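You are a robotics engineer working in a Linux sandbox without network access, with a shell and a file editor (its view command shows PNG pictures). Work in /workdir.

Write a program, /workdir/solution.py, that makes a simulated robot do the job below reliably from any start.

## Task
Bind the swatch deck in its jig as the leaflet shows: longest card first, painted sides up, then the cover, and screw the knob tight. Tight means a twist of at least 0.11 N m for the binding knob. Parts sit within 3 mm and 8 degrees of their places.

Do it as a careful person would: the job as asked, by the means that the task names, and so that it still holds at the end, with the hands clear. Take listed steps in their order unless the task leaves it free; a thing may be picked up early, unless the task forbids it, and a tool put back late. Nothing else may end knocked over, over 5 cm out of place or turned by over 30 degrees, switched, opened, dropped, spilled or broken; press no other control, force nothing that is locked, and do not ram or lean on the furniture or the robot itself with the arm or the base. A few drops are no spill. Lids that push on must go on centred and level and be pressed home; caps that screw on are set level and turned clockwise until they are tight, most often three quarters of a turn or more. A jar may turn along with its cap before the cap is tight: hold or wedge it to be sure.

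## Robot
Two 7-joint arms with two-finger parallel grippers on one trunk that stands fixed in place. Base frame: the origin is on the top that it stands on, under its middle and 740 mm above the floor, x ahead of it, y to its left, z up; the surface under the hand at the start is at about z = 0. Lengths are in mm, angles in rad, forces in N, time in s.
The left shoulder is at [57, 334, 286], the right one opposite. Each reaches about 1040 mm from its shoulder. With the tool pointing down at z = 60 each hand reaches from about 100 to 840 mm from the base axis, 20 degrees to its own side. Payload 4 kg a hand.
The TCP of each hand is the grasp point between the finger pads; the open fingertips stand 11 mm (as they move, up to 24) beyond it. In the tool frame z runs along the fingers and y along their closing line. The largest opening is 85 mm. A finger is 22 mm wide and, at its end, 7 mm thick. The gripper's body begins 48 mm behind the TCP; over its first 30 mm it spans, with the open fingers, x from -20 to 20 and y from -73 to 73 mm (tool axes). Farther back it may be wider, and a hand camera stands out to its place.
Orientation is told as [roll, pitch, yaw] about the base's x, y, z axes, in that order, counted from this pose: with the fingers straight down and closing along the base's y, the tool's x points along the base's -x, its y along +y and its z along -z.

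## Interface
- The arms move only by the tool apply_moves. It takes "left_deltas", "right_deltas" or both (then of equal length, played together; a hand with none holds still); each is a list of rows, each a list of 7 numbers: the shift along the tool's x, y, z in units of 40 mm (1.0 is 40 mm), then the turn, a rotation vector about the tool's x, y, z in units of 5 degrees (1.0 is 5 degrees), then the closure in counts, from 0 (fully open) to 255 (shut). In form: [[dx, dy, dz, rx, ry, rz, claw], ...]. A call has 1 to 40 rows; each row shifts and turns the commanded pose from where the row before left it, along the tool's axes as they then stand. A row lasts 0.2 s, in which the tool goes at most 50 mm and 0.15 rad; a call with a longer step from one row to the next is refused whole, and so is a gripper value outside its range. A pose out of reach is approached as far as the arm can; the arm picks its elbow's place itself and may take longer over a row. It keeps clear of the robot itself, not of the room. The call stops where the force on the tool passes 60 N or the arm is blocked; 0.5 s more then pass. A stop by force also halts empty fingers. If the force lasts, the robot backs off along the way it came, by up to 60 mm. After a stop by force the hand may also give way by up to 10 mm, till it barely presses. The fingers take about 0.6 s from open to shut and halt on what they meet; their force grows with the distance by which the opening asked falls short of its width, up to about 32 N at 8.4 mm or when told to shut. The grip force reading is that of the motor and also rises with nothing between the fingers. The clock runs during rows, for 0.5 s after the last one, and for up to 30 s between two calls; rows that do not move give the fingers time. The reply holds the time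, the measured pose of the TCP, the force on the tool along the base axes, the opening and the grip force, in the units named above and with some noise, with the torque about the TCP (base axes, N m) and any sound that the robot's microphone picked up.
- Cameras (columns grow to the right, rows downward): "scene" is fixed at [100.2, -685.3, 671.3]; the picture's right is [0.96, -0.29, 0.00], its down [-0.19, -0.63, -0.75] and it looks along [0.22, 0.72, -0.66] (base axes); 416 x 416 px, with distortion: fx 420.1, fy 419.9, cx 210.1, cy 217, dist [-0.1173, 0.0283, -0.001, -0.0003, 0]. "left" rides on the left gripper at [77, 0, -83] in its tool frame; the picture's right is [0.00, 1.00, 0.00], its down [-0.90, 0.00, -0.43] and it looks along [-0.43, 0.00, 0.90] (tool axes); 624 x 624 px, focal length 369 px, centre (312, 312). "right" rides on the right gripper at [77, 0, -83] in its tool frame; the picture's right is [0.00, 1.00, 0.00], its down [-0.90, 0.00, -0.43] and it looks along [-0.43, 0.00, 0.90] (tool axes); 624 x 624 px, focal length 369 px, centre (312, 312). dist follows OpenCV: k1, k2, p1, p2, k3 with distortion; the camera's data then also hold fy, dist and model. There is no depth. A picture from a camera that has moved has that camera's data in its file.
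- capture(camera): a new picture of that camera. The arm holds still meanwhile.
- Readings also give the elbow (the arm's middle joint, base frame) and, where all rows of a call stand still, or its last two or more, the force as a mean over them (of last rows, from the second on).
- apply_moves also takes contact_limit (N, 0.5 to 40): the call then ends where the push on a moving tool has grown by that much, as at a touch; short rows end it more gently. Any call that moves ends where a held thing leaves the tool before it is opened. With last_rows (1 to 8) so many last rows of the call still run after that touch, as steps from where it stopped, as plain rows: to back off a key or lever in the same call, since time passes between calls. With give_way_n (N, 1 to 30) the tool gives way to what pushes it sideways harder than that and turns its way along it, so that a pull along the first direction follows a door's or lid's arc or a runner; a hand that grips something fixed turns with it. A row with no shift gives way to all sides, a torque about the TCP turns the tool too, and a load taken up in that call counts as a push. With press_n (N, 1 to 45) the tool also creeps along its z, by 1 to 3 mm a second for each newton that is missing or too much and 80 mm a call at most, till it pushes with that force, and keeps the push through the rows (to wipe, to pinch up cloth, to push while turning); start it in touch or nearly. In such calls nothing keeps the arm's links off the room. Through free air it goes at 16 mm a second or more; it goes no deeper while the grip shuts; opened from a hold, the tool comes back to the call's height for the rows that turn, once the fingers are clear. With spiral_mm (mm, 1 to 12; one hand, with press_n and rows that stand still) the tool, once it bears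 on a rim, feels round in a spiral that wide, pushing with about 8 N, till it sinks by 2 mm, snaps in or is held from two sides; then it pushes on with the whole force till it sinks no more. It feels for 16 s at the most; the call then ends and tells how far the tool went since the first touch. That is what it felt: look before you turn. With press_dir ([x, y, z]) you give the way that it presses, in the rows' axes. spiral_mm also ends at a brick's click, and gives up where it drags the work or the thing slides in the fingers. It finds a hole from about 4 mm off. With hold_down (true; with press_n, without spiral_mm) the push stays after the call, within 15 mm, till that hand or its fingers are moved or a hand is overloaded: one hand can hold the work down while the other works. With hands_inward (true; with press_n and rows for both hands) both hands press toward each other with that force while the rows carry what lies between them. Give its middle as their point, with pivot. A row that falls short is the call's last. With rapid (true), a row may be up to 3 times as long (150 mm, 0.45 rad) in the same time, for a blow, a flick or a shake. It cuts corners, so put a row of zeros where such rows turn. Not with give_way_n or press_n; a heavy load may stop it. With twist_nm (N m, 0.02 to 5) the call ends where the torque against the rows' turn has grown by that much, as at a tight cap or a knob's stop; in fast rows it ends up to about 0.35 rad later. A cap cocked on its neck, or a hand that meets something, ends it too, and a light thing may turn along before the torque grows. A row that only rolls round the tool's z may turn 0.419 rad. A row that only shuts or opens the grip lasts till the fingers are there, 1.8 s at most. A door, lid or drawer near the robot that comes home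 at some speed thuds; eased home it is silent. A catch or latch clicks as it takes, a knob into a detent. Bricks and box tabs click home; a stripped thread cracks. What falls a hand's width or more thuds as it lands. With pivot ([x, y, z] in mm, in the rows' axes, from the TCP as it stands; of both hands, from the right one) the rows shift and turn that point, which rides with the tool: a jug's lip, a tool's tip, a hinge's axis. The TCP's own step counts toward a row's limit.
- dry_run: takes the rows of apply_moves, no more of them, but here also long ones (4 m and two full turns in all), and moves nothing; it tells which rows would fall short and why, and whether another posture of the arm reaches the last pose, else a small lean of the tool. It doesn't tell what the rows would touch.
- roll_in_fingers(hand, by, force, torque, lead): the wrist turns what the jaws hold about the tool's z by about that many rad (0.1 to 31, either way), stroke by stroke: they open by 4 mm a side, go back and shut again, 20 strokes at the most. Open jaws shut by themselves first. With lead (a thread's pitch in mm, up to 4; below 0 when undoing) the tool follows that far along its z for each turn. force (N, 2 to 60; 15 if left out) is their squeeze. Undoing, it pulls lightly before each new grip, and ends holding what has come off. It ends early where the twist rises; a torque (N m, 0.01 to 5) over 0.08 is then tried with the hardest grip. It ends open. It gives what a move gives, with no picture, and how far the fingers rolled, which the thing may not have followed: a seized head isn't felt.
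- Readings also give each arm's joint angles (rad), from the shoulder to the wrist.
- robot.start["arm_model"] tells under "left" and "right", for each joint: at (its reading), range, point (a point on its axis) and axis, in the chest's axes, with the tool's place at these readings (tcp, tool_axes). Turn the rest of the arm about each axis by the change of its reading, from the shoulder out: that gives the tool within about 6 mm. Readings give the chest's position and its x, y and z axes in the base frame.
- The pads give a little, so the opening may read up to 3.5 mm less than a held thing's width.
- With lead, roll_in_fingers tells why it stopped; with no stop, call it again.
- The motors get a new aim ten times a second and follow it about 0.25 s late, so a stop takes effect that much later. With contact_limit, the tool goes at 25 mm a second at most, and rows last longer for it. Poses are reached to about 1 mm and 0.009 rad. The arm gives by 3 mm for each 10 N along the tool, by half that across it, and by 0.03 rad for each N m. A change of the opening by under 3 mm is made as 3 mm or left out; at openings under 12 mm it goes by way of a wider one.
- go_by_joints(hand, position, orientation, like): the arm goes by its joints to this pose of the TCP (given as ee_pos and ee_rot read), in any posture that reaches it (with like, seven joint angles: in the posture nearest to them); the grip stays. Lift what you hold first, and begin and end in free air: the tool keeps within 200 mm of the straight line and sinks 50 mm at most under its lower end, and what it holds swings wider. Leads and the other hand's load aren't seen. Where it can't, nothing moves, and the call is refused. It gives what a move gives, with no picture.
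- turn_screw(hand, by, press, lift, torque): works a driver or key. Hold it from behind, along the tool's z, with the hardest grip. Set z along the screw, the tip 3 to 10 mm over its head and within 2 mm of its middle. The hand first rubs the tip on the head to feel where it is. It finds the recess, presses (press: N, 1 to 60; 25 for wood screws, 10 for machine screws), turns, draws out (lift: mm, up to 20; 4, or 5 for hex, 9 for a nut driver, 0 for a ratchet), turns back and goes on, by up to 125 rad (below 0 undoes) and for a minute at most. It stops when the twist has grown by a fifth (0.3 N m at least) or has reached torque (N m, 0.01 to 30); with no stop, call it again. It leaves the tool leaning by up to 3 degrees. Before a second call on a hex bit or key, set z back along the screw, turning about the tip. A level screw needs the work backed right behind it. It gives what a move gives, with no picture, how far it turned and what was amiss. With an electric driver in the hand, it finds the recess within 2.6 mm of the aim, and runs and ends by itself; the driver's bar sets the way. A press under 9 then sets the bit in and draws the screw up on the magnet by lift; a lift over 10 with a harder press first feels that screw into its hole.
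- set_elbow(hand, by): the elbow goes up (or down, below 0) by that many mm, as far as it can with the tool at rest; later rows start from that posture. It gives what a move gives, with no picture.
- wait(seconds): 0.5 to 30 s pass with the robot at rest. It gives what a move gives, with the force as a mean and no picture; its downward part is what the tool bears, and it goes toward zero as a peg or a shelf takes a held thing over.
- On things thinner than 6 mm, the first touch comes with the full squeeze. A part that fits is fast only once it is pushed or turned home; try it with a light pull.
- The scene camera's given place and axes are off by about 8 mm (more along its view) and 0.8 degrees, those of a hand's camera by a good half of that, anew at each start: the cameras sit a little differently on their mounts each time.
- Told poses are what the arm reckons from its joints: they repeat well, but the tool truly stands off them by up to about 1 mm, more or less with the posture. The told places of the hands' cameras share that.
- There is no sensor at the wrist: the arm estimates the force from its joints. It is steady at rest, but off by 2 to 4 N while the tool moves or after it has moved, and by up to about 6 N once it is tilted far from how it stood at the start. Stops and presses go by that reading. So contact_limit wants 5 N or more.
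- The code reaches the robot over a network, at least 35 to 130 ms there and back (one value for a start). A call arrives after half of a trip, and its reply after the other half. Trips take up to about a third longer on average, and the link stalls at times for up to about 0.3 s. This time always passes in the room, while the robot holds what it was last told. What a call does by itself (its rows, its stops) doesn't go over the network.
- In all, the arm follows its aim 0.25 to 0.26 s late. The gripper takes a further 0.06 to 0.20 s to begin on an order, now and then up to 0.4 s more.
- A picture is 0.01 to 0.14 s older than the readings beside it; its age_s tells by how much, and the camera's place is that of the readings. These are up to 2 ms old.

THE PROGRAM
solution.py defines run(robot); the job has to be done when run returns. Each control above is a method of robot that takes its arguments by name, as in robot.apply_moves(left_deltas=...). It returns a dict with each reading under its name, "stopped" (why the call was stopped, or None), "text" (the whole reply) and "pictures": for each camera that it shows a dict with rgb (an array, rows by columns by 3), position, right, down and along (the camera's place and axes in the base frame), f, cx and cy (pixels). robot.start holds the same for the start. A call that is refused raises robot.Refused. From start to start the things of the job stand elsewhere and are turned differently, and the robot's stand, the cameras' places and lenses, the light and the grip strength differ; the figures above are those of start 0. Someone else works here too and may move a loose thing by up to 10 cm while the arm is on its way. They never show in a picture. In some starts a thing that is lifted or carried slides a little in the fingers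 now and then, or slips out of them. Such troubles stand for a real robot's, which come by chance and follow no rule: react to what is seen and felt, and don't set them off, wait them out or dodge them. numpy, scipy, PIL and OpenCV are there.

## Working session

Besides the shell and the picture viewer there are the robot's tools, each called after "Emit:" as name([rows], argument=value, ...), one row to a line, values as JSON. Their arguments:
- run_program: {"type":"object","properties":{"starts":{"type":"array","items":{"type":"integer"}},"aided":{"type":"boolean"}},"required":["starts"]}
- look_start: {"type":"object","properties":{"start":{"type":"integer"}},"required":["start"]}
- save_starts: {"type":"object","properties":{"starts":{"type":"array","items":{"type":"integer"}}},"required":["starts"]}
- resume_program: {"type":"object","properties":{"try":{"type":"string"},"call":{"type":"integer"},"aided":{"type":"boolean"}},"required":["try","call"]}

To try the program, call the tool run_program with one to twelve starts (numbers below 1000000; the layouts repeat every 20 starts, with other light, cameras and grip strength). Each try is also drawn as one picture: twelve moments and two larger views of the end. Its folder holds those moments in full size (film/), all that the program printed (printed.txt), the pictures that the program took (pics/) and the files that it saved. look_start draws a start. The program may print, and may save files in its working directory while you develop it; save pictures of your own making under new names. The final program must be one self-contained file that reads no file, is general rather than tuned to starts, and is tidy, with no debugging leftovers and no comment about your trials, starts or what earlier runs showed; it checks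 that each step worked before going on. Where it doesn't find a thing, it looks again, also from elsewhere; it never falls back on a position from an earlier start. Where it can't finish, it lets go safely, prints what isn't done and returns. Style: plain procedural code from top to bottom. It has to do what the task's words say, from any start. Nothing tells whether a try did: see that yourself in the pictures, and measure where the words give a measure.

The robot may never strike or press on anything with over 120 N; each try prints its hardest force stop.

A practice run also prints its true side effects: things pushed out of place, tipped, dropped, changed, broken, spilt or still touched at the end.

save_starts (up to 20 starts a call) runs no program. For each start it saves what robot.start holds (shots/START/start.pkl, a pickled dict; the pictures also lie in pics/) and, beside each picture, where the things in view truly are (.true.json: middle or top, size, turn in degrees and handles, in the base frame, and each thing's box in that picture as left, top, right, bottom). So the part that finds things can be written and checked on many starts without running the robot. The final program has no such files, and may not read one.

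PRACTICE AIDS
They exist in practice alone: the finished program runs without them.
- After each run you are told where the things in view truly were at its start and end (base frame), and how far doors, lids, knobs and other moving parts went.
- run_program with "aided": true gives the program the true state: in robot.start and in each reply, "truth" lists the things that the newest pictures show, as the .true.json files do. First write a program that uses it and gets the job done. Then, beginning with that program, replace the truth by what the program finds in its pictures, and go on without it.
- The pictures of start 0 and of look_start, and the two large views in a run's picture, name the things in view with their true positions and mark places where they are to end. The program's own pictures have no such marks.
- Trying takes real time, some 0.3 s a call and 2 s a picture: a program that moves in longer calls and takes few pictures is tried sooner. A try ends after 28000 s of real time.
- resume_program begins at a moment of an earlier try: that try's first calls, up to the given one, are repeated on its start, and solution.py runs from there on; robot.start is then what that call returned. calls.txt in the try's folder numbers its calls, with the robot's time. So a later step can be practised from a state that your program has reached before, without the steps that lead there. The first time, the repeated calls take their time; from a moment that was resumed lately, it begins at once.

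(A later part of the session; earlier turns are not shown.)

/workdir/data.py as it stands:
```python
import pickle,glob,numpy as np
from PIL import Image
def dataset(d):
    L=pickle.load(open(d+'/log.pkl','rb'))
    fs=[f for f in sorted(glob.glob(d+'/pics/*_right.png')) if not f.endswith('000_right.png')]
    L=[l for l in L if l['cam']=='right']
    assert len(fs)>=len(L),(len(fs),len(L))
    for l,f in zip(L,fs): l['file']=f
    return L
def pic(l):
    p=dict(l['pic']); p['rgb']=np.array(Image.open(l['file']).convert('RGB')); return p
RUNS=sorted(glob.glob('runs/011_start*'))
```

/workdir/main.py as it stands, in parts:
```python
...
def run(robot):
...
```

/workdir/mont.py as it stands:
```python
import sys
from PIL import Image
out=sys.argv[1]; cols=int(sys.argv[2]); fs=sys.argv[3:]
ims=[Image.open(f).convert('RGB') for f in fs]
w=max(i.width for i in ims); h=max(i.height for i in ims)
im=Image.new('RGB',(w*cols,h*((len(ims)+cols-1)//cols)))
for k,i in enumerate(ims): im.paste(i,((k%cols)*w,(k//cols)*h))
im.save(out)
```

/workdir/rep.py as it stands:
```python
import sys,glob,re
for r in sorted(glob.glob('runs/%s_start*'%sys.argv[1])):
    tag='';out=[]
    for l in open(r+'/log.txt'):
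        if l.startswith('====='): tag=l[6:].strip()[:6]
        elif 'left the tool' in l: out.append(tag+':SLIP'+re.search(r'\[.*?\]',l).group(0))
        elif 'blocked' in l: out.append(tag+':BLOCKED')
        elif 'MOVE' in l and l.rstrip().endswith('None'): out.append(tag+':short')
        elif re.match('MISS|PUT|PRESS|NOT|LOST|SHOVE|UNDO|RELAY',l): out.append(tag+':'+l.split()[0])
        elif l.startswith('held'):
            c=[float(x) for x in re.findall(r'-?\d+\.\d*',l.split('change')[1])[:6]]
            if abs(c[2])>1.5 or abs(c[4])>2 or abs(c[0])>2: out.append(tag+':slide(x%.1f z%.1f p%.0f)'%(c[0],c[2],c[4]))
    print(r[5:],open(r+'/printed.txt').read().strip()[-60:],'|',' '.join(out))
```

Emit:
run_program(starts=[76,77,78,79,80,81,82,83,84,85,86,87])

```text
start 76: the program ran to its end; ended at 588 s after 392 calls; force stops 0; side effects: none; picture: runs/056_start76/film.png
truly, at the start (base frame, mm): umber swatch card middle [354.0, -23.0, 15.0], turned -90.0 degrees; sienna swatch card middle [254.0, -257.0, 15.0], turned -90.0 degrees; sap swatch card middle [362.0, -389.0, 15.0], turned -90.0 degrees; leaf swatch card middle [366.0, 109.0, 15.0], turned -90.0 degrees; viridian swatch card middle [370.0, -191.0, 15.0], turned -90.0 degrees; cerulean swatch card middle [374.0, -323.0, 15.0], turned -90.0 degrees; ultramarine swatch card middle [234.0, 43.0, 15.0], turned -90.0 degrees; violet swatch card middle [382.0, 43.0, 15.0], turned -90.0 degrees; rose swatch card middle [226.0, -323.0, 15.0], turned -90.0 degrees; alizarin swatch card middle [222.0, -191.0, 15.0], turned -90.0 degrees; burnt orange swatch card middle [218.0, 109.0, 15.0], turned -90.0 degrees; gold swatch card middle [214.0, -389.0, 15.0], turned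 -90.0 degrees; lemon swatch card middle [402.0, -257.0, 15.0], turned -90.0 degrees; deck cover middle [207.0, -23.0, 16.0], turned -90.0 degrees; binding knob middle [429.0, -107.0, 15.0], turned 90.0 degrees; swatch leaflet middle [574.0, -127.0, 133.0], turned -91.0 degrees
truly, at the end (base frame, mm): umber swatch card middle [301.0, -108.0, 23.0], turned -89.0 degrees; sienna swatch card middle [306.0, -108.0, 25.0], turned -89.0 degrees; sap swatch card middle [310.0, -108.0, 27.0], turned -89.0 degrees; leaf swatch card middle [314.0, -108.0, 29.0], turned -89.0 degrees; viridian swatch card middle [317.0, -108.0, 31.0], turned -89.0 degrees; cerulean swatch card middle [321.0, -108.0, 33.0], turned -89.0 degrees; ultramarine swatch card middle [326.0, -108.0, 35.0], turned -89.0 degrees; violet swatch card middle [330.0, -108.0, 37.0], turned -89.0 degrees; rose swatch card middle [334.0, -108.0, 39.0], turned -89.0 degrees; alizarin swatch card middle [338.0, -108.0, 41.0], turned -89.0 degrees; burnt orange swatch card middle [342.0, -108.0, 43.0], turned -89.0 degrees; gold swatch card middle [346.0, -108.0, 45.0], turned -89.0 degrees; lemon swatch card middle [350.0, -108.0, 47.0], turned -89.0 degrees; deck cover middle [354.0, -108.0, 49.0], turned -89.0 degrees; binding knob middle [375.0, -107.0, 59.0], turned -58.0 degrees; deck back middle [298.0, -107.0, 37.0], turned -90.0 degrees
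The deck is bound and the knob is tight.

start 77: the program ran to its end; ended at 568 s after 392 calls; force stops 0; side effects: none; picture: runs/056_start77/film.png
truly, at the start (base frame, mm): umber swatch card middle [304.0, 127.0, 15.0], turned -90.0 degrees; sienna swatch card middle [204.0, -107.0, 15.0], turned -90.0 degrees; sap swatch card middle [312.0, -239.0, 15.0], turned -90.0 degrees; leaf swatch card middle [316.0, 259.0, 15.0], turned -90.0 degrees; viridian swatch card middle [320.0, -41.0, 15.0], turned -90.0 degrees; cerulean swatch card middle [324.0, -173.0, 15.0], turned -90.0 degrees; ultramarine swatch card middle [184.0, 193.0, 15.0], turned -90.0 degrees; violet swatch card middle [332.0, 193.0, 15.0], turned -90.0 degrees; rose swatch card middle [176.0, -173.0, 15.0], turned -90.0 degrees; alizarin swatch card middle [172.0, -41.0, 15.0], turned -90.0 degrees; burnt orange swatch card middle [168.0, 259.0, 15.0], turned -90.0 degrees; gold swatch card middle [164.0, -239.0, 15.0], turned -90.0 degrees; lemon swatch card middle [352.0, -107.0, 15.0], turned -90.0 degrees; deck cover middle [157.0, 127.0, 16.0], turned -90.0 degrees; binding knob middle [372.0, 53.0, 15.0], turned -41.0 degrees; swatch leaflet middle [534.0, -2.0, 133.0], turned -90.0 degrees
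truly, at the end (base frame, mm): umber swatch card middle [249.0, 56.0, 23.0], turned -103.0 degrees; sienna swatch card middle [254.0, 55.0, 25.0], turned -103.0 degrees; sap swatch card middle [258.0, 54.0, 27.0], turned -103.0 degrees; leaf swatch card middle [261.0, 53.0, 29.0], turned -103.0 degrees; viridian swatch card middle [265.0, 52.0, 31.0], turned -103.0 degrees; cerulean swatch card middle [269.0, 52.0, 33.0], turned -103.0 degrees; ultramarine swatch card middle [273.0, 51.0, 35.0], turned -103.0 degrees; violet swatch card middle [277.0, 50.0, 37.0], turned -103.0 degrees; rose swatch card middle [280.0, 49.0, 39.0], turned -103.0 degrees; alizarin swatch card middle [284.0, 48.0, 41.0], turned -103.0 degrees; burnt orange swatch card middle [289.0, 47.0, 43.0], turned -103.0 degrees; gold swatch card middle [293.0, 46.0, 45.0], turned -103.0 degrees; lemon swatch card middle [296.0, 45.0, 47.0], turned -103.0 degrees; deck cover middle [301.0, 44.0, 49.0], turned -103.0 degrees; binding knob middle [321.0, 40.0, 59.0], turned 171.0 degrees; deck back middle [246.0, 57.0, 37.0], turned -103.0 degrees
The deck is bound and the knob is tight.

start 78: the program ran to its end; ended at 593 s after 397 calls; force stops 0; side effects: none; picture: runs/056_start78/film.png
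truly, at the start (base frame, mm): umber swatch card middle [354.0, 27.0, 15.0], turned -90.0 degrees; sienna swatch card middle [254.0, -207.0, 15.0], turned -90.0 degrees; sap swatch card middle [362.0, -339.0, 15.0], turned -90.0 degrees; leaf swatch card middle [366.0, 159.0, 15.0], turned -90.0 degrees; viridian swatch card middle [370.0, -141.0, 15.0], turned -90.0 degrees; cerulean swatch card middle [374.0, -273.0, 15.0], turned -90.0 degrees; ultramarine swatch card middle [234.0, 93.0, 15.0], turned -90.0 degrees; violet swatch card middle [382.0, 93.0, 15.0], turned -90.0 degrees; rose swatch card middle [226.0, -273.0, 15.0], turned -90.0 degrees; alizarin swatch card middle [222.0, -141.0, 15.0], turned -90.0 degrees; burnt orange swatch card middle [218.0, 159.0, 15.0], turned -90.0 degrees; gold swatch card middle [214.0, -339.0, 15.0], turned -90.0 degrees; lemon swatch card middle [402.0, -207.0, 15.0], turned -90.0 degrees; deck cover middle [207.0, 27.0, 16.0], turned -90.0 degrees; binding knob middle [420.0, -76.0, 15.0], turned -13.0 degrees; swatch leaflet middle [577.0, -43.0, 133.0], turned -91.0 degrees
truly, at the end (base frame, mm): umber swatch card middle [302.0, -57.0, 23.0], turned -89.0 degrees; sienna swatch card middle [306.0, -57.0, 25.0], turned -89.0 degrees; sap swatch card middle [311.0, -56.0, 27.0], turned -90.0 degrees; leaf swatch card middle [315.0, -56.0, 29.0], turned -90.0 degrees; viridian swatch card middle [319.0, -57.0, 31.0], turned -90.0 degrees; cerulean swatch card middle [323.0, -57.0, 33.0], turned -90.0 degrees; ultramarine swatch card middle [327.0, -56.0, 35.0], turned -90.0 degrees; violet swatch card middle [331.0, -56.0, 37.0], turned -90.0 degrees; rose swatch card middle [334.0, -56.0, 39.0], turned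 -90.0 degrees; alizarin swatch card middle [338.0, -56.0, 41.0], turned -90.0 degrees; burnt orange swatch card middle [342.0, -56.0, 43.0], turned -91.0 degrees; gold swatch card middle [346.0, -56.0, 45.0], turned -91.0 degrees; lemon swatch card middle [350.0, -56.0, 47.0], turned -91.0 degrees; deck cover middle [355.0, -56.0, 49.0], turned -91.0 degrees; binding knob middle [375.0, -57.0, 59.0], turned -151.0 degrees; deck back middle [298.0, -57.0, 37.0], turned -90.0 degrees
The deck is bound and the knob is tight.

start 79: the program ran to its end; ended at 579 s after 396 calls; force stops 0; side effects: none; picture: runs/056_start79/film.png
truly, at the start (base frame, mm): umber swatch card middle [354.0, 27.0, 15.0], turned -90.0 degrees; sienna swatch card middle [254.0, -207.0, 15.0], turned -90.0 degrees; sap swatch card middle [362.0, -339.0, 15.0], turned -90.0 degrees; leaf swatch card middle [366.0, 159.0, 15.0], turned -90.0 degrees; viridian swatch card middle [370.0, -141.0, 15.0], turned -90.0 degrees; cerulean swatch card middle [374.0, -273.0, 15.0], turned -90.0 degrees; ultramarine swatch card middle [234.0, 93.0, 15.0], turned -90.0 degrees; violet swatch card middle [382.0, 93.0, 15.0], turned -90.0 degrees; rose swatch card middle [226.0, -273.0, 15.0], turned -90.0 degrees; alizarin swatch card middle [222.0, -141.0, 15.0], turned -90.0 degrees; burnt orange swatch card middle [218.0, 159.0, 15.0], turned -90.0 degrees; gold swatch card middle [214.0, -339.0, 15.0], turned -90.0 degrees; lemon swatch card middle [402.0, -207.0, 15.0], turned -90.0 degrees; deck cover middle [207.0, 27.0, 16.0], turned -90.0 degrees; binding knob middle [415.0, -84.0, 15.0], turned 9.0 degrees; swatch leaflet middle [578.0, -127.0, 133.0], turned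 -89.0 degrees
truly, at the end (base frame, mm): umber swatch card middle [302.0, -56.0, 23.0], turned -90.0 degrees; sienna swatch card middle [306.0, -56.0, 25.0], turned -90.0 degrees; sap swatch card middle [311.0, -56.0, 27.0], turned -90.0 degrees; leaf swatch card middle [315.0, -56.0, 29.0], turned -91.0 degrees; viridian swatch card middle [319.0, -56.0, 31.0], turned -90.0 degrees; cerulean swatch card middle [323.0, -56.0, 33.0], turned -90.0 degrees; ultramarine swatch card middle [327.0, -56.0, 35.0], turned -90.0 degrees; violet swatch card middle [331.0, -56.0, 37.0], turned -90.0 degrees; rose swatch card middle [335.0, -56.0, 39.0], turned -90.0 degrees; alizarin swatch card middle [339.0, -56.0, 41.0], turned -90.0 degrees; burnt orange swatch card middle [343.0, -56.0, 43.0], turned -91.0 degrees; gold swatch card middle [347.0, -56.0, 45.0], turned -90.0 degrees; lemon swatch card middle [351.0, -56.0, 47.0], turned -90.0 degrees; deck cover middle [355.0, -56.0, 49.0], turned -90.0 degrees; binding knob middle [375.0, -56.0, 59.0], turned -126.0 degrees; deck back middle [298.0, -56.0, 37.0], turned -90.0 degrees
The deck is bound and the knob is tight.

start 80: the program ran to its end; ended at 602 s after 393 calls; force stops 0; side effects: none; picture: runs/056_start80/film.png
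truly, at the start (base frame, mm): umber swatch card middle [404.0, 77.0, 15.0], turned -90.0 degrees; sienna swatch card middle [304.0, -157.0, 15.0], turned -90.0 degrees; sap swatch card middle [412.0, -289.0, 15.0], turned -90.0 degrees; leaf swatch card middle [416.0, 209.0, 15.0], turned -90.0 degrees; viridian swatch card middle [420.0, -91.0, 15.0], turned -90.0 degrees; cerulean swatch card middle [424.0, -223.0, 15.0], turned -90.0 degrees; ultramarine swatch card middle [284.0, 143.0, 15.0], turned -90.0 degrees; violet swatch card middle [432.0, 143.0, 15.0], turned -90.0 degrees; rose swatch card middle [276.0, -223.0, 15.0], turned -90.0 degrees; alizarin swatch card middle [272.0, -91.0, 15.0], turned -90.0 degrees; burnt orange swatch card middle [268.0, 209.0, 15.0], turned -90.0 degrees; gold swatch card middle [264.0, -289.0, 15.0], turned -90.0 degrees; lemon swatch card middle [452.0, -157.0, 15.0], turned -90.0 degrees; deck cover middle [257.0, 77.0, 16.0], turned -90.0 degrees; binding knob middle [491.0, 25.0, 15.0], turned 166.0 degrees; swatch leaflet middle [628.0, -57.0, 133.0], turned -91.0 degrees
truly, at the end (base frame, mm): umber swatch card middle [352.0, -6.0, 23.0], turned -90.0 degrees; sienna swatch card middle [356.0, -6.0, 25.0], turned -90.0 degrees; sap swatch card middle [360.0, -6.0, 27.0], turned -90.0 degrees; leaf swatch card middle [364.0, -6.0, 29.0], turned -90.0 degrees; viridian swatch card middle [367.0, -6.0, 31.0], turned -90.0 degrees; cerulean swatch card middle [371.0, -6.0, 33.0], turned -90.0 degrees; ultramarine swatch card middle [375.0, -6.0, 35.0], turned -90.0 degrees; violet swatch card middle [379.0, -6.0, 37.0], turned -90.0 degrees; rose swatch card middle [384.0, -6.0, 39.0], turned -90.0 degrees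; alizarin swatch card middle [387.0, -6.0, 41.0], turned -90.0 degrees; burnt orange swatch card middle [391.0, -6.0, 43.0], turned -90.0 degrees; gold swatch card middle [396.0, -6.0, 45.0], turned -90.0 degrees; lemon swatch card middle [399.0, -6.0, 47.0], turned -90.0 degrees; deck cover middle [404.0, -6.0, 49.0], turned -89.0 degrees; binding knob middle [425.0, -7.0, 59.0], turned 26.0 degrees; deck back middle [348.0, -6.0, 37.0], turned -90.0 degrees
The deck is bound and the knob is tight.

start 81: the program ran to its end; ended at 577 s after 387 calls; force stops 0; side effects: none; picture: runs/056_start81/film.png
truly, at the start (base frame, mm): umber swatch card middle [304.0, 127.0, 15.0], turned -90.0 degrees; sienna swatch card middle [204.0, -107.0, 15.0], turned -90.0 degrees; sap swatch card middle [312.0, -239.0, 15.0], turned -90.0 degrees; leaf swatch card middle [316.0, 259.0, 15.0], turned -90.0 degrees; viridian swatch card middle [320.0, -41.0, 15.0], turned -90.0 degrees; cerulean swatch card middle [324.0, -173.0, 15.0], turned -90.0 degrees; ultramarine swatch card middle [184.0, 193.0, 15.0], turned -90.0 degrees; violet swatch card middle [332.0, 193.0, 15.0], turned -90.0 degrees; rose swatch card middle [176.0, -173.0, 15.0], turned -90.0 degrees; alizarin swatch card middle [172.0, -41.0, 15.0], turned -90.0 degrees; burnt orange swatch card middle [168.0, 259.0, 15.0], turned -90.0 degrees; gold swatch card middle [164.0, -239.0, 15.0], turned -90.0 degrees; lemon swatch card middle [352.0, -107.0, 15.0], turned -90.0 degrees; deck cover middle [157.0, 127.0, 16.0], turned -90.0 degrees; binding knob middle [346.0, 84.0, 15.0], turned 0.0 degrees; swatch leaflet middle [522.0, 19.0, 133.0], turned -90.0 degrees
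truly, at the end (base frame, mm): umber swatch card middle [253.0, 42.0, 23.0], turned -90.0 degrees; sienna swatch card middle [257.0, 42.0, 25.0], turned -90.0 degrees; sap swatch card middle [261.0, 42.0, 27.0], turned -90.0 degrees; leaf swatch card middle [265.0, 42.0, 29.0], turned -90.0 degrees; viridian swatch card middle [269.0, 42.0, 31.0], turned -90.0 degrees; cerulean swatch card middle [273.0, 42.0, 33.0], turned -90.0 degrees; ultramarine swatch card middle [277.0, 42.0, 35.0], turned -89.0 degrees; violet swatch card middle [281.0, 42.0, 37.0], turned -90.0 degrees; rose swatch card middle [285.0, 42.0, 39.0], turned -90.0 degrees; alizarin swatch card middle [289.0, 42.0, 41.0], turned -90.0 degrees; burnt orange swatch card middle [293.0, 42.0, 43.0], turned -89.0 degrees; gold swatch card middle [297.0, 42.0, 45.0], turned -90.0 degrees; lemon swatch card middle [301.0, 42.0, 47.0], turned -90.0 degrees; deck cover middle [306.0, 43.0, 49.0], turned -90.0 degrees; binding knob middle [326.0, 42.0, 59.0], turned 163.0 degrees; deck back middle [249.0, 42.0, 37.0], turned -90.0 degrees
The deck is bound and the knob is tight.

start 82: the program ran to its end; ended at 587 s after 400 calls; force stops 0; side effects: none; picture: runs/056_start82/film.png
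truly, at the start (base frame, mm): umber swatch card middle [354.0, 127.0, 15.0], turned -90.0 degrees; sienna swatch card middle [254.0, -107.0, 15.0], turned -90.0 degrees; sap swatch card middle [362.0, -239.0, 15.0], turned -90.0 degrees; leaf swatch card middle [366.0, 259.0, 15.0], turned -90.0 degrees; viridian swatch card middle [370.0, -41.0, 15.0], turned -90.0 degrees; cerulean swatch card middle [374.0, -173.0, 15.0], turned -90.0 degrees; ultramarine swatch card middle [234.0, 193.0, 15.0], turned -90.0 degrees; violet swatch card middle [382.0, 193.0, 15.0], turned -90.0 degrees; rose swatch card middle [226.0, -173.0, 15.0], turned -90.0 degrees; alizarin swatch card middle [222.0, -41.0, 15.0], turned -90.0 degrees; burnt orange swatch card middle [218.0, 259.0, 15.0], turned -90.0 degrees; gold swatch card middle [214.0, -239.0, 15.0], turned -90.0 degrees; lemon swatch card middle [402.0, -107.0, 15.0], turned -90.0 degrees; deck cover middle [207.0, 127.0, 16.0], turned -90.0 degrees; binding knob middle [429.0, 43.0, 15.0], turned 90.0 degrees; swatch leaflet middle [574.0, 27.0, 133.0], turned -88.0 degrees
truly, at the end (base frame, mm): umber swatch card middle [301.0, 45.0, 23.0], turned -91.0 degrees; sienna swatch card middle [305.0, 44.0, 25.0], turned -91.0 degrees; sap swatch card middle [309.0, 44.0, 27.0], turned -91.0 degrees; leaf swatch card middle [314.0, 44.0, 29.0], turned -91.0 degrees; viridian swatch card middle [318.0, 44.0, 31.0], turned -91.0 degrees; cerulean swatch card middle [321.0, 44.0, 33.0], turned -91.0 degrees; ultramarine swatch card middle [325.0, 43.0, 35.0], turned -91.0 degrees; violet swatch card middle [329.0, 44.0, 37.0], turned -90.0 degrees; rose swatch card middle [333.0, 43.0, 39.0], turned -90.0 degrees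; alizarin swatch card middle [337.0, 43.0, 41.0], turned -90.0 degrees; burnt orange swatch card middle [341.0, 43.0, 43.0], turned -90.0 degrees; gold swatch card middle [345.0, 43.0, 45.0], turned -89.0 degrees; lemon swatch card middle [349.0, 43.0, 47.0], turned -89.0 degrees; deck cover middle [354.0, 44.0, 49.0], turned -89.0 degrees; binding knob middle [374.0, 44.0, 59.0], turned -40.0 degrees; deck back middle [297.0, 44.0, 37.0], turned -90.0 degrees
The deck is bound and the knob is tight.

start 83: the program ran to its end; ended at 600 s after 414 calls; force stops 0; side effects: none; picture: runs/056_start83/film.png
truly, at the start (base frame, mm): umber swatch card middle [354.0, -23.0, 15.0], turned -90.0 degrees; sienna swatch card middle [254.0, -257.0, 15.0], turned -90.0 degrees; sap swatch card middle [362.0, -389.0, 15.0], turned -90.0 degrees; leaf swatch card middle [366.0, 109.0, 15.0], turned -90.0 degrees; viridian swatch card middle [370.0, -191.0, 15.0], turned -90.0 degrees; cerulean swatch card middle [374.0, -323.0, 15.0], turned -90.0 degrees; ultramarine swatch card middle [234.0, 43.0, 15.0], turned -90.0 degrees; violet swatch card middle [382.0, 43.0, 15.0], turned -90.0 degrees; rose swatch card middle [226.0, -323.0, 15.0], turned -90.0 degrees; alizarin swatch card middle [222.0, -191.0, 15.0], turned -90.0 degrees; burnt orange swatch card middle [218.0, 109.0, 15.0], turned -90.0 degrees; gold swatch card middle [214.0, -389.0, 15.0], turned -90.0 degrees; lemon swatch card middle [402.0, -257.0, 15.0], turned -90.0 degrees; deck cover middle [207.0, -23.0, 16.0], turned -90.0 degrees; binding knob middle [434.0, -128.0, 15.0], turned -142.0 degrees; swatch leaflet middle [576.0, -175.0, 133.0], turned -90.0 degrees
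truly, at the end (base frame, mm): umber swatch card middle [302.0, -106.0, 23.0], turned -91.0 degrees; sienna swatch card middle [306.0, -106.0, 25.0], turned -90.0 degrees; sap swatch card middle [310.0, -106.0, 27.0], turned -90.0 degrees; leaf swatch card middle [313.0, -106.0, 29.0], turned -90.0 degrees; viridian swatch card middle [318.0, -106.0, 31.0], turned -91.0 degrees; cerulean swatch card middle [322.0, -106.0, 33.0], turned -91.0 degrees; ultramarine swatch card middle [326.0, -106.0, 35.0], turned -91.0 degrees; violet swatch card middle [330.0, -106.0, 37.0], turned -91.0 degrees; rose swatch card middle [333.0, -106.0, 39.0], turned -90.0 degrees; alizarin swatch card middle [338.0, -106.0, 41.0], turned -90.0 degrees; burnt orange swatch card middle [342.0, -106.0, 43.0], turned -91.0 degrees; gold swatch card middle [345.0, -106.0, 45.0], turned -91.0 degrees; lemon swatch card middle [349.0, -106.0, 47.0], turned -91.0 degrees; deck cover middle [354.0, -107.0, 49.0], turned -91.0 degrees; binding knob middle [374.0, -106.0, 59.0], turned 77.0 degrees; deck back middle [297.0, -106.0, 37.0], turned -90.0 degrees
The deck is bound and the knob is tight.

start 84: the program ran to its end; ended at 589 s after 407 calls; force stops 0; side effects: none; picture: runs/056_start84/film.png
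truly, at the start (base frame, mm): umber swatch card middle [404.0, 127.0, 15.0], turned -90.0 degrees; sienna swatch card middle [304.0, -107.0, 15.0], turned -90.0 degrees; sap swatch card middle [412.0, -239.0, 15.0], turned -90.0 degrees; leaf swatch card middle [416.0, 259.0, 15.0], turned -90.0 degrees; viridian swatch card middle [420.0, -41.0, 15.0], turned -90.0 degrees; cerulean swatch card middle [424.0, -173.0, 15.0], turned -90.0 degrees; ultramarine swatch card middle [284.0, 193.0, 15.0], turned -90.0 degrees; violet swatch card middle [432.0, 193.0, 15.0], turned -90.0 degrees; rose swatch card middle [276.0, -173.0, 15.0], turned -90.0 degrees; alizarin swatch card middle [272.0, -41.0, 15.0], turned -90.0 degrees; burnt orange swatch card middle [268.0, 259.0, 15.0], turned -90.0 degrees; gold swatch card middle [264.0, -239.0, 15.0], turned -90.0 degrees; lemon swatch card middle [452.0, -107.0, 15.0], turned -90.0 degrees; deck cover middle [257.0, 127.0, 16.0], turned -90.0 degrees; binding knob middle [466.0, 50.0, 15.0], turned -122.0 degrees; deck back middle [348.0, 43.0, 37.0], turned -90.0 degrees
truly, at the end (base frame, mm): umber swatch card middle [351.0, 42.0, 23.0], turned -90.0 degrees; sienna swatch card middle [355.0, 42.0, 25.0], turned -90.0 degrees; sap swatch card middle [360.0, 42.0, 27.0], turned -90.0 degrees; leaf swatch card middle [363.0, 42.0, 29.0], turned -90.0 degrees; viridian swatch card middle [369.0, 43.0, 31.0], turned -90.0 degrees; cerulean swatch card middle [372.0, 42.0, 33.0], turned -90.0 degrees; ultramarine swatch card middle [376.0, 42.0, 35.0], turned -90.0 degrees; violet swatch card middle [380.0, 43.0, 37.0], turned -90.0 degrees; rose swatch card middle [384.0, 42.0, 39.0], turned -90.0 degrees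; alizarin swatch card middle [388.0, 42.0, 41.0], turned -91.0 degrees; burnt orange swatch card middle [392.0, 42.0, 43.0], turned -90.0 degrees; gold swatch card middle [396.0, 42.0, 45.0], turned -90.0 degrees; lemon swatch card middle [400.0, 42.0, 47.0], turned -90.0 degrees; deck cover middle [404.0, 42.0, 49.0], turned -90.0 degrees; binding knob middle [425.0, 43.0, 59.0], turned 109.0 degrees; deck back middle [348.0, 42.0, 37.0], turned -90.0 degrees
The deck is bound and the knob is tight.

start 85: the program ran to its end; ended at 610 s after 394 calls; force stops 0; side effects: none; picture: runs/056_start85/film.png
truly, at the start (base frame, mm): umber swatch card middle [404.0, 27.0, 15.0], turned -90.0 degrees; sienna swatch card middle [304.0, -207.0, 15.0], turned -90.0 degrees; sap swatch card middle [412.0, -339.0, 15.0], turned -90.0 degrees; leaf swatch card middle [416.0, 159.0, 15.0], turned -90.0 degrees; viridian swatch card middle [420.0, -141.0, 15.0], turned -90.0 degrees; cerulean swatch card middle [424.0, -273.0, 15.0], turned -90.0 degrees; ultramarine swatch card middle [284.0, 93.0, 15.0], turned -90.0 degrees; violet swatch card middle [432.0, 93.0, 15.0], turned -90.0 degrees; rose swatch card middle [276.0, -273.0, 15.0], turned -90.0 degrees; alizarin swatch card middle [272.0, -141.0, 15.0], turned -90.0 degrees; burnt orange swatch card middle [268.0, 159.0, 15.0], turned -90.0 degrees; gold swatch card middle [264.0, -339.0, 15.0], turned -90.0 degrees; lemon swatch card middle [452.0, -207.0, 15.0], turned -90.0 degrees; deck cover middle [257.0, 27.0, 16.0], turned -90.0 degrees; binding knob middle [479.0, -57.0, 15.0], turned 90.0 degrees; swatch leaflet middle [620.0, -80.0, 133.0], turned -90.0 degrees
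truly, at the end (base frame, mm): umber swatch card middle [351.0, -57.0, 23.0], turned -90.0 degrees; sienna swatch card middle [356.0, -57.0, 25.0], turned -90.0 degrees; sap swatch card middle [360.0, -57.0, 27.0], turned -90.0 degrees; leaf swatch card middle [364.0, -57.0, 29.0], turned -90.0 degrees; viridian swatch card middle [368.0, -57.0, 31.0], turned -90.0 degrees; cerulean swatch card middle [372.0, -57.0, 33.0], turned -90.0 degrees; ultramarine swatch card middle [375.0, -57.0, 35.0], turned -90.0 degrees; violet swatch card middle [379.0, -57.0, 37.0], turned -90.0 degrees; rose swatch card middle [384.0, -57.0, 39.0], turned -90.0 degrees; alizarin swatch card middle [387.0, -57.0, 41.0], turned -90.0 degrees; burnt orange swatch card middle [392.0, -57.0, 43.0], turned -90.0 degrees; gold swatch card middle [396.0, -57.0, 45.0], turned -90.0 degrees; lemon swatch card middle [400.0, -57.0, 47.0], turned -90.0 degrees; deck cover middle [405.0, -57.0, 49.0], turned -90.0 degrees; binding knob middle [424.0, -57.0, 59.0], turned -49.0 degrees; deck back middle [348.0, -57.0, 37.0], turned -90.0 degrees
The deck is bound and the knob is tight.

start 86: the program ran to its end; ended at 566 s after 387 calls; force stops 0; side effects: none; picture: runs/056_start86/film.png
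truly, at the start (base frame, mm): umber swatch card middle [354.0, -23.0, 15.0], turned -90.0 degrees; sienna swatch card middle [254.0, -257.0, 15.0], turned -90.0 degrees; sap swatch card middle [362.0, -389.0, 15.0], turned -90.0 degrees; leaf swatch card middle [366.0, 109.0, 15.0], turned -90.0 degrees; viridian swatch card middle [370.0, -191.0, 15.0], turned -90.0 degrees; cerulean swatch card middle [374.0, -323.0, 15.0], turned -90.0 degrees; ultramarine swatch card middle [234.0, 43.0, 15.0], turned -90.0 degrees; violet swatch card middle [382.0, 43.0, 15.0], turned -90.0 degrees; rose swatch card middle [226.0, -323.0, 15.0], turned -90.0 degrees; alizarin swatch card middle [222.0, -191.0, 15.0], turned -90.0 degrees; burnt orange swatch card middle [218.0, 109.0, 15.0], turned -90.0 degrees; gold swatch card middle [214.0, -389.0, 15.0], turned -90.0 degrees; lemon swatch card middle [402.0, -257.0, 15.0], turned -90.0 degrees; deck cover middle [207.0, -23.0, 16.0], turned -90.0 degrees; binding knob middle [421.0, -136.0, 15.0], turned -30.0 degrees; swatch leaflet middle [570.0, -130.0, 133.0], turned -90.0 degrees
truly, at the end (base frame, mm): umber swatch card middle [302.0, -107.0, 23.0], turned -90.0 degrees; sienna swatch card middle [306.0, -107.0, 25.0], turned -90.0 degrees; sap swatch card middle [310.0, -107.0, 27.0], turned -90.0 degrees; leaf swatch card middle [314.0, -107.0, 29.0], turned -90.0 degrees; viridian swatch card middle [319.0, -107.0, 31.0], turned -90.0 degrees; cerulean swatch card middle [322.0, -107.0, 33.0], turned -90.0 degrees; ultramarine swatch card middle [327.0, -107.0, 35.0], turned -90.0 degrees; violet swatch card middle [330.0, -107.0, 37.0], turned -90.0 degrees; rose swatch card middle [335.0, -107.0,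 39.0], turned -90.0 degrees; alizarin swatch card middle [339.0, -107.0, 41.0], turned -90.0 degrees; burnt orange swatch card middle [343.0, -107.0, 43.0], turned -90.0 degrees; gold swatch card middle [347.0, -107.0, 45.0], turned -90.0 degrees; lemon swatch card middle [351.0, -106.0, 47.0], turned -90.0 degrees; deck cover middle [355.0, -106.0, 49.0], turned -90.0 degrees; binding knob middle [376.0, -107.0, 59.0], turned -168.0 degrees; deck back middle [299.0, -106.0, 37.0], turned -90.0 degrees
The deck is bound and the knob is tight.

start 87: the program ran to its end; ended at 611 s after 408 calls; force stops 0; side effects: none; picture: runs/056_start87/film.png
truly, at the start (base frame, mm): umber swatch card middle [404.0, 77.0, 15.0], turned -90.0 degrees; sienna swatch card middle [304.0, -157.0, 15.0], turned -90.0 degrees; sap swatch card middle [412.0, -289.0, 15.0], turned -90.0 degrees; leaf swatch card middle [416.0, 209.0, 15.0], turned -90.0 degrees; viridian swatch card middle [420.0, -91.0, 15.0], turned -90.0 degrees; cerulean swatch card middle [424.0, -223.0, 15.0], turned -90.0 degrees; ultramarine swatch card middle [284.0, 143.0, 15.0], turned -90.0 degrees; violet swatch card middle [432.0, 143.0, 15.0], turned -90.0 degrees; rose swatch card middle [276.0, -223.0, 15.0], turned -90.0 degrees; alizarin swatch card middle [272.0, -91.0, 15.0], turned -90.0 degrees; burnt orange swatch card middle [268.0, 209.0, 15.0], turned -90.0 degrees; gold swatch card middle [264.0, -289.0, 15.0], turned -90.0 degrees; lemon swatch card middle [452.0, -157.0, 15.0], turned -90.0 degrees; deck cover middle [257.0, 77.0, 16.0], turned -90.0 degrees; binding knob middle [479.0, -7.0, 15.0], turned 90.0 degrees; swatch leaflet middle [623.0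, -23.0, 133.0], turned -89.0 degrees
truly, at the end (base frame, mm): umber swatch card middle [351.0, 6.0, 23.0], turned -103.0 degrees; sienna swatch card middle [354.0, 5.0, 25.0], turned -103.0 degrees; sap swatch card middle [358.0, 4.0, 27.0], turned -103.0 degrees; leaf swatch card middle [362.0, 3.0, 29.0], turned -104.0 degrees; viridian swatch card middle [366.0, 2.0, 31.0], turned -104.0 degrees; cerulean swatch card middle [370.0, 2.0, 33.0], turned -104.0 degrees; ultramarine swatch card middle [374.0, 0.0, 35.0], turned -104.0 degrees; violet swatch card middle [378.0, 0.0, 37.0], turned -104.0 degrees; rose swatch card middle [381.0, -1.0, 39.0], turned -104.0 degrees; alizarin swatch card middle [386.0, -2.0, 41.0], turned -104.0 degrees; burnt orange swatch card middle [390.0, -3.0, 43.0], turned -104.0 degrees; gold swatch card middle [394.0, -4.0, 45.0], turned -104.0 degrees; lemon swatch card middle [397.0, -5.0, 47.0], turned -104.0 degrees; deck cover middle [402.0, -6.0, 49.0], turned -104.0 degrees; binding knob middle [422.0, -11.0, 59.0], turned -55.0 degrees; deck back middle [347.0, 7.0, 37.0], turned -103.0 degrees
The deck is bound and the knob is tight.
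```

```bash
cd /workdir; python3 rep.py 056; for s in 77 87 76; do echo; sed -n '/===== square/,$p' runs/056_start$s/log.txt | grep -v '^disc' | cut -c1-210; done
```

```text
056_start76 The deck is bound and the knob is tight. | 170 mm:slide(x-0.1 z-4.3 p0) 146 mm:slide(x-0.0 z-1.8 p-0)
056_start77 The deck is bound and the knob is tight. | 154 mm:slide(x-0.2 z-1.8 p0) 82 mm :slide(x-0.3 z-2.5 p1)
056_start78 The deck is bound and the knob is tight. | 146 mm:slide(x-0.1 z-2.6 p0)
056_start79 The deck is bound and the knob is tight. | cover :slide(x2.5 z-0.4 p-3)
056_start80 The deck is bound and the knob is tight. | cover :slide(x1.4 z0.5 p-3) cover :slide(x-0.8 z-0.6 p3)
056_start81 The deck is bound and the knob is tight. | 
056_start82 The deck is bound and the knob is tight. | 122 mm:slide(x0.3 z-3.2 p0) cover :PRESS
056_start83 The deck is bound and the knob is tight. | cover :slide(x2.5 z-1.0 p-2) cover :slide(x-0.7 z-0.5 p2)
056_start84 The deck is bound and the knob is tight. | :short cover :PRESS
056_start85 The deck is bound and the knob is tight. | 
056_start86 The deck is bound and the knob is tight. | 146 mm:slide(x-0.5 z-1.7 p-0)
056_start87 The deck is bound and the knob is tight. | 98 mm :slide(x0.4 z-2.2 p1) 74 mm :MISS cover :PRESS

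===== square
squeeze -44 36.0 24.5 [-1.1, 0.3, -1.3]
  pic 63 t 367.9
post [324.86  43.78  55.  ] r 2.70 share 1.00 eye [324.78  44.23 154.87]
===== knob t 367.9
  pic 64 t 370.8
  pic 65 t 374.6
knob grasp [371.71  53.12  33.95] rpy [0. 0. 0.] clearance 6.822910108754932
grip 21.6
  pic 66 t 384.1
knob held [0.72 0.45 0.  ] rpy [ 0.06 -0.3   0.  ]
   MOVE [324.5   43.78  77.  ] rpy [0.   0.   0.08] err [-0.3  -0.18 -5.2 ] [-2.   -2.    1.37] [-0.6, -0.1, -0.6] stopped in row 9 (right hand): the force on the tool changed by as much as was asked; the comma
seat -1.7989683254472197 True
roll 12.566 5 None [325.9  42.6  81.7] rpy [ -0.4   -0.11 179.68] [-0.7, -0.8, 0.2] 32.0
roll 12.566 6 None [325.8  42.   81.2] rpy [ -0.92  -0.8  179.74] [-0.9, 0.7, -0.9] 32.0
roll 8.57 5 the twist at the wrist rose to the torque asked for [321.1  39.3  82. ] rpy [ -0.23  -1.2  104.79] [-0.1, -0.1, -0.5] 32.0
roll 0.035 2 the twist at the wrist rose to the torque asked for [321.4  38.8  81.9] rpy [-0.23 -1.09 95.51] [-1.1, -0.1, -0.7] 32.0
   MOVE [280.86  43.72  43.  ] rpy [0.   0.   0.08] err [  0.66   0.18 -24.6 ] [ 0.02  4.   -7.63] [-1.4, 1.0, 0.1] stopped in row 6 (right hand): the force on the tool changed by as much as was asked; the comm
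  pic 67 t 563.8
  pic 68 t 567.1

===== square
squeeze -44 36.0 18.3 [1.2, 0.3, 6.2]
  pic 66 t 408.9
post [425.12  -7.06  55.  ] r 2.67 share 0.90 eye [425.14  -6.79 155.62]
===== knob t 408.9
  pic 67 t 412.0
  pic 68 t 415.8
knob grasp [479.   -6.4  34.6] rpy [0. 0. 0.] clearance 7.474484809038536
grip 22.0
  pic 69 t 425.7
knob held [ 0.08 -0.34  0.28] rpy [ 0.01  0.08 -0.12]
   MOVE [425.08  -7.06  76.72] rpy [0.   0.   0.21] err [-0.02  0.36 -5.88] [ 2.   -2.    1.75] [1.2, 0.0, 3.8] stopped in row 9 (right hand): the force on the tool changed by as much as was asked; the commande
seat -1.1163253398953685 True
roll 12.566 5 None [424.8  -7.4  81.6] rpy [  -0.4    -0.4  -179.79] [1.4, -0.8, 1.5] 32.5
roll 12.566 6 None [425.9  -7.9  80.9] rpy [ -0.63  -1.2  179.91] [-0.4, 1.0, 2.9] 32.5
roll 7.976 5 the twist at the wrist rose to the torque asked for [422.9  -8.6  81.4] rpy [  0.29  -1.15 103.76] [2.0, 1.9, 3.0] 32.5
roll 0.035 2 the twist at the wrist rose to the torque asked for [422.4  -9.   81.6] rpy [ 0.23 -0.92 97.  ] [0.7, 0.4, 0.1] 32.5
   MOVE [381.12  -7.22  43.  ] rpy [0.   0.   0.21] err [  0.12  -0.08 -28.5 ] [-3.    0.01 -5.25] [-1.2, -0.2, 4.3] stopped in row 6 (right hand): the force on the tool changed by as much as was asked; the com
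  pic 70 t 605.5
  pic 71 t 609.1

===== square
squeeze -44 36.1 16.2 [-0.3, 0.3, 2.5]
  pic 63 t 385.3
post [ 375.77 -107.78   55.  ] r 2.71 share 0.83 eye [ 376.22 -108.08  155.84]
===== knob t 385.3
  pic 64 t 388.4
  pic 65 t 392.4
knob grasp [ 429.11 -107.5    33.77] rpy [0. 0. 0.] clearance 6.640222936259555
grip 22.1
  pic 66 t 402.3
knob held [ 0.27 -0.24  0.11] rpy [ 0.2  -0.13  0.  ]
   MOVE [ 375.64 -107.78   76.89] rpy [0.   0.   0.04] err [ 0.14  0.28 -5.41] [2.   0.   0.73] [0.8, 0.1, 1.0] stopped in row 7 (right hand): the force on the tool changed by as much as was asked; the commande
seat -1.5867840002340472 True
roll 12.566 5 None [ 375.2 -107.3   81.5] rpy [ -0.69  -0.57 179.68] [-0.6, -0.3, -2.1] 31.9
roll 12.566 5 None [ 376.  -107.8   80.1] rpy [ 0.4  -0.4  -0.52] [1.0, -2.1, -0.7] 31.9
roll 8.325 5 the twist at the wrist rose to the torque asked for [ 375.  -107.3   80.1] rpy [ -0.69   0.   105.02] [1.1, -0.6, -3.1] 32.5
roll 0.035 2 the twist at the wrist rose to the torque asked for [ 375.2 -107.8   80.1] rpy [-0.63 -0.11 94.6 ] [1.7, -1.0, -3.2] 32.5
squeeze -44 36.4 20.7 [1.7, -0.4, 1.2]
  pic 67 t 583.3
  pic 68 t 586.8
```

```bash
cd /workdir && python3 - <<'E'
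from data import dataset
import subprocess
fs=[]
for s in (77,87):
    L=dataset('runs/056_start%d'%s)
    fs+=[L[k]['file'] for k in (-3,-2,-1)]
subprocess.run(['python3','mont.py','m.png','3']+fs)
E
```

```text
(no output)
```

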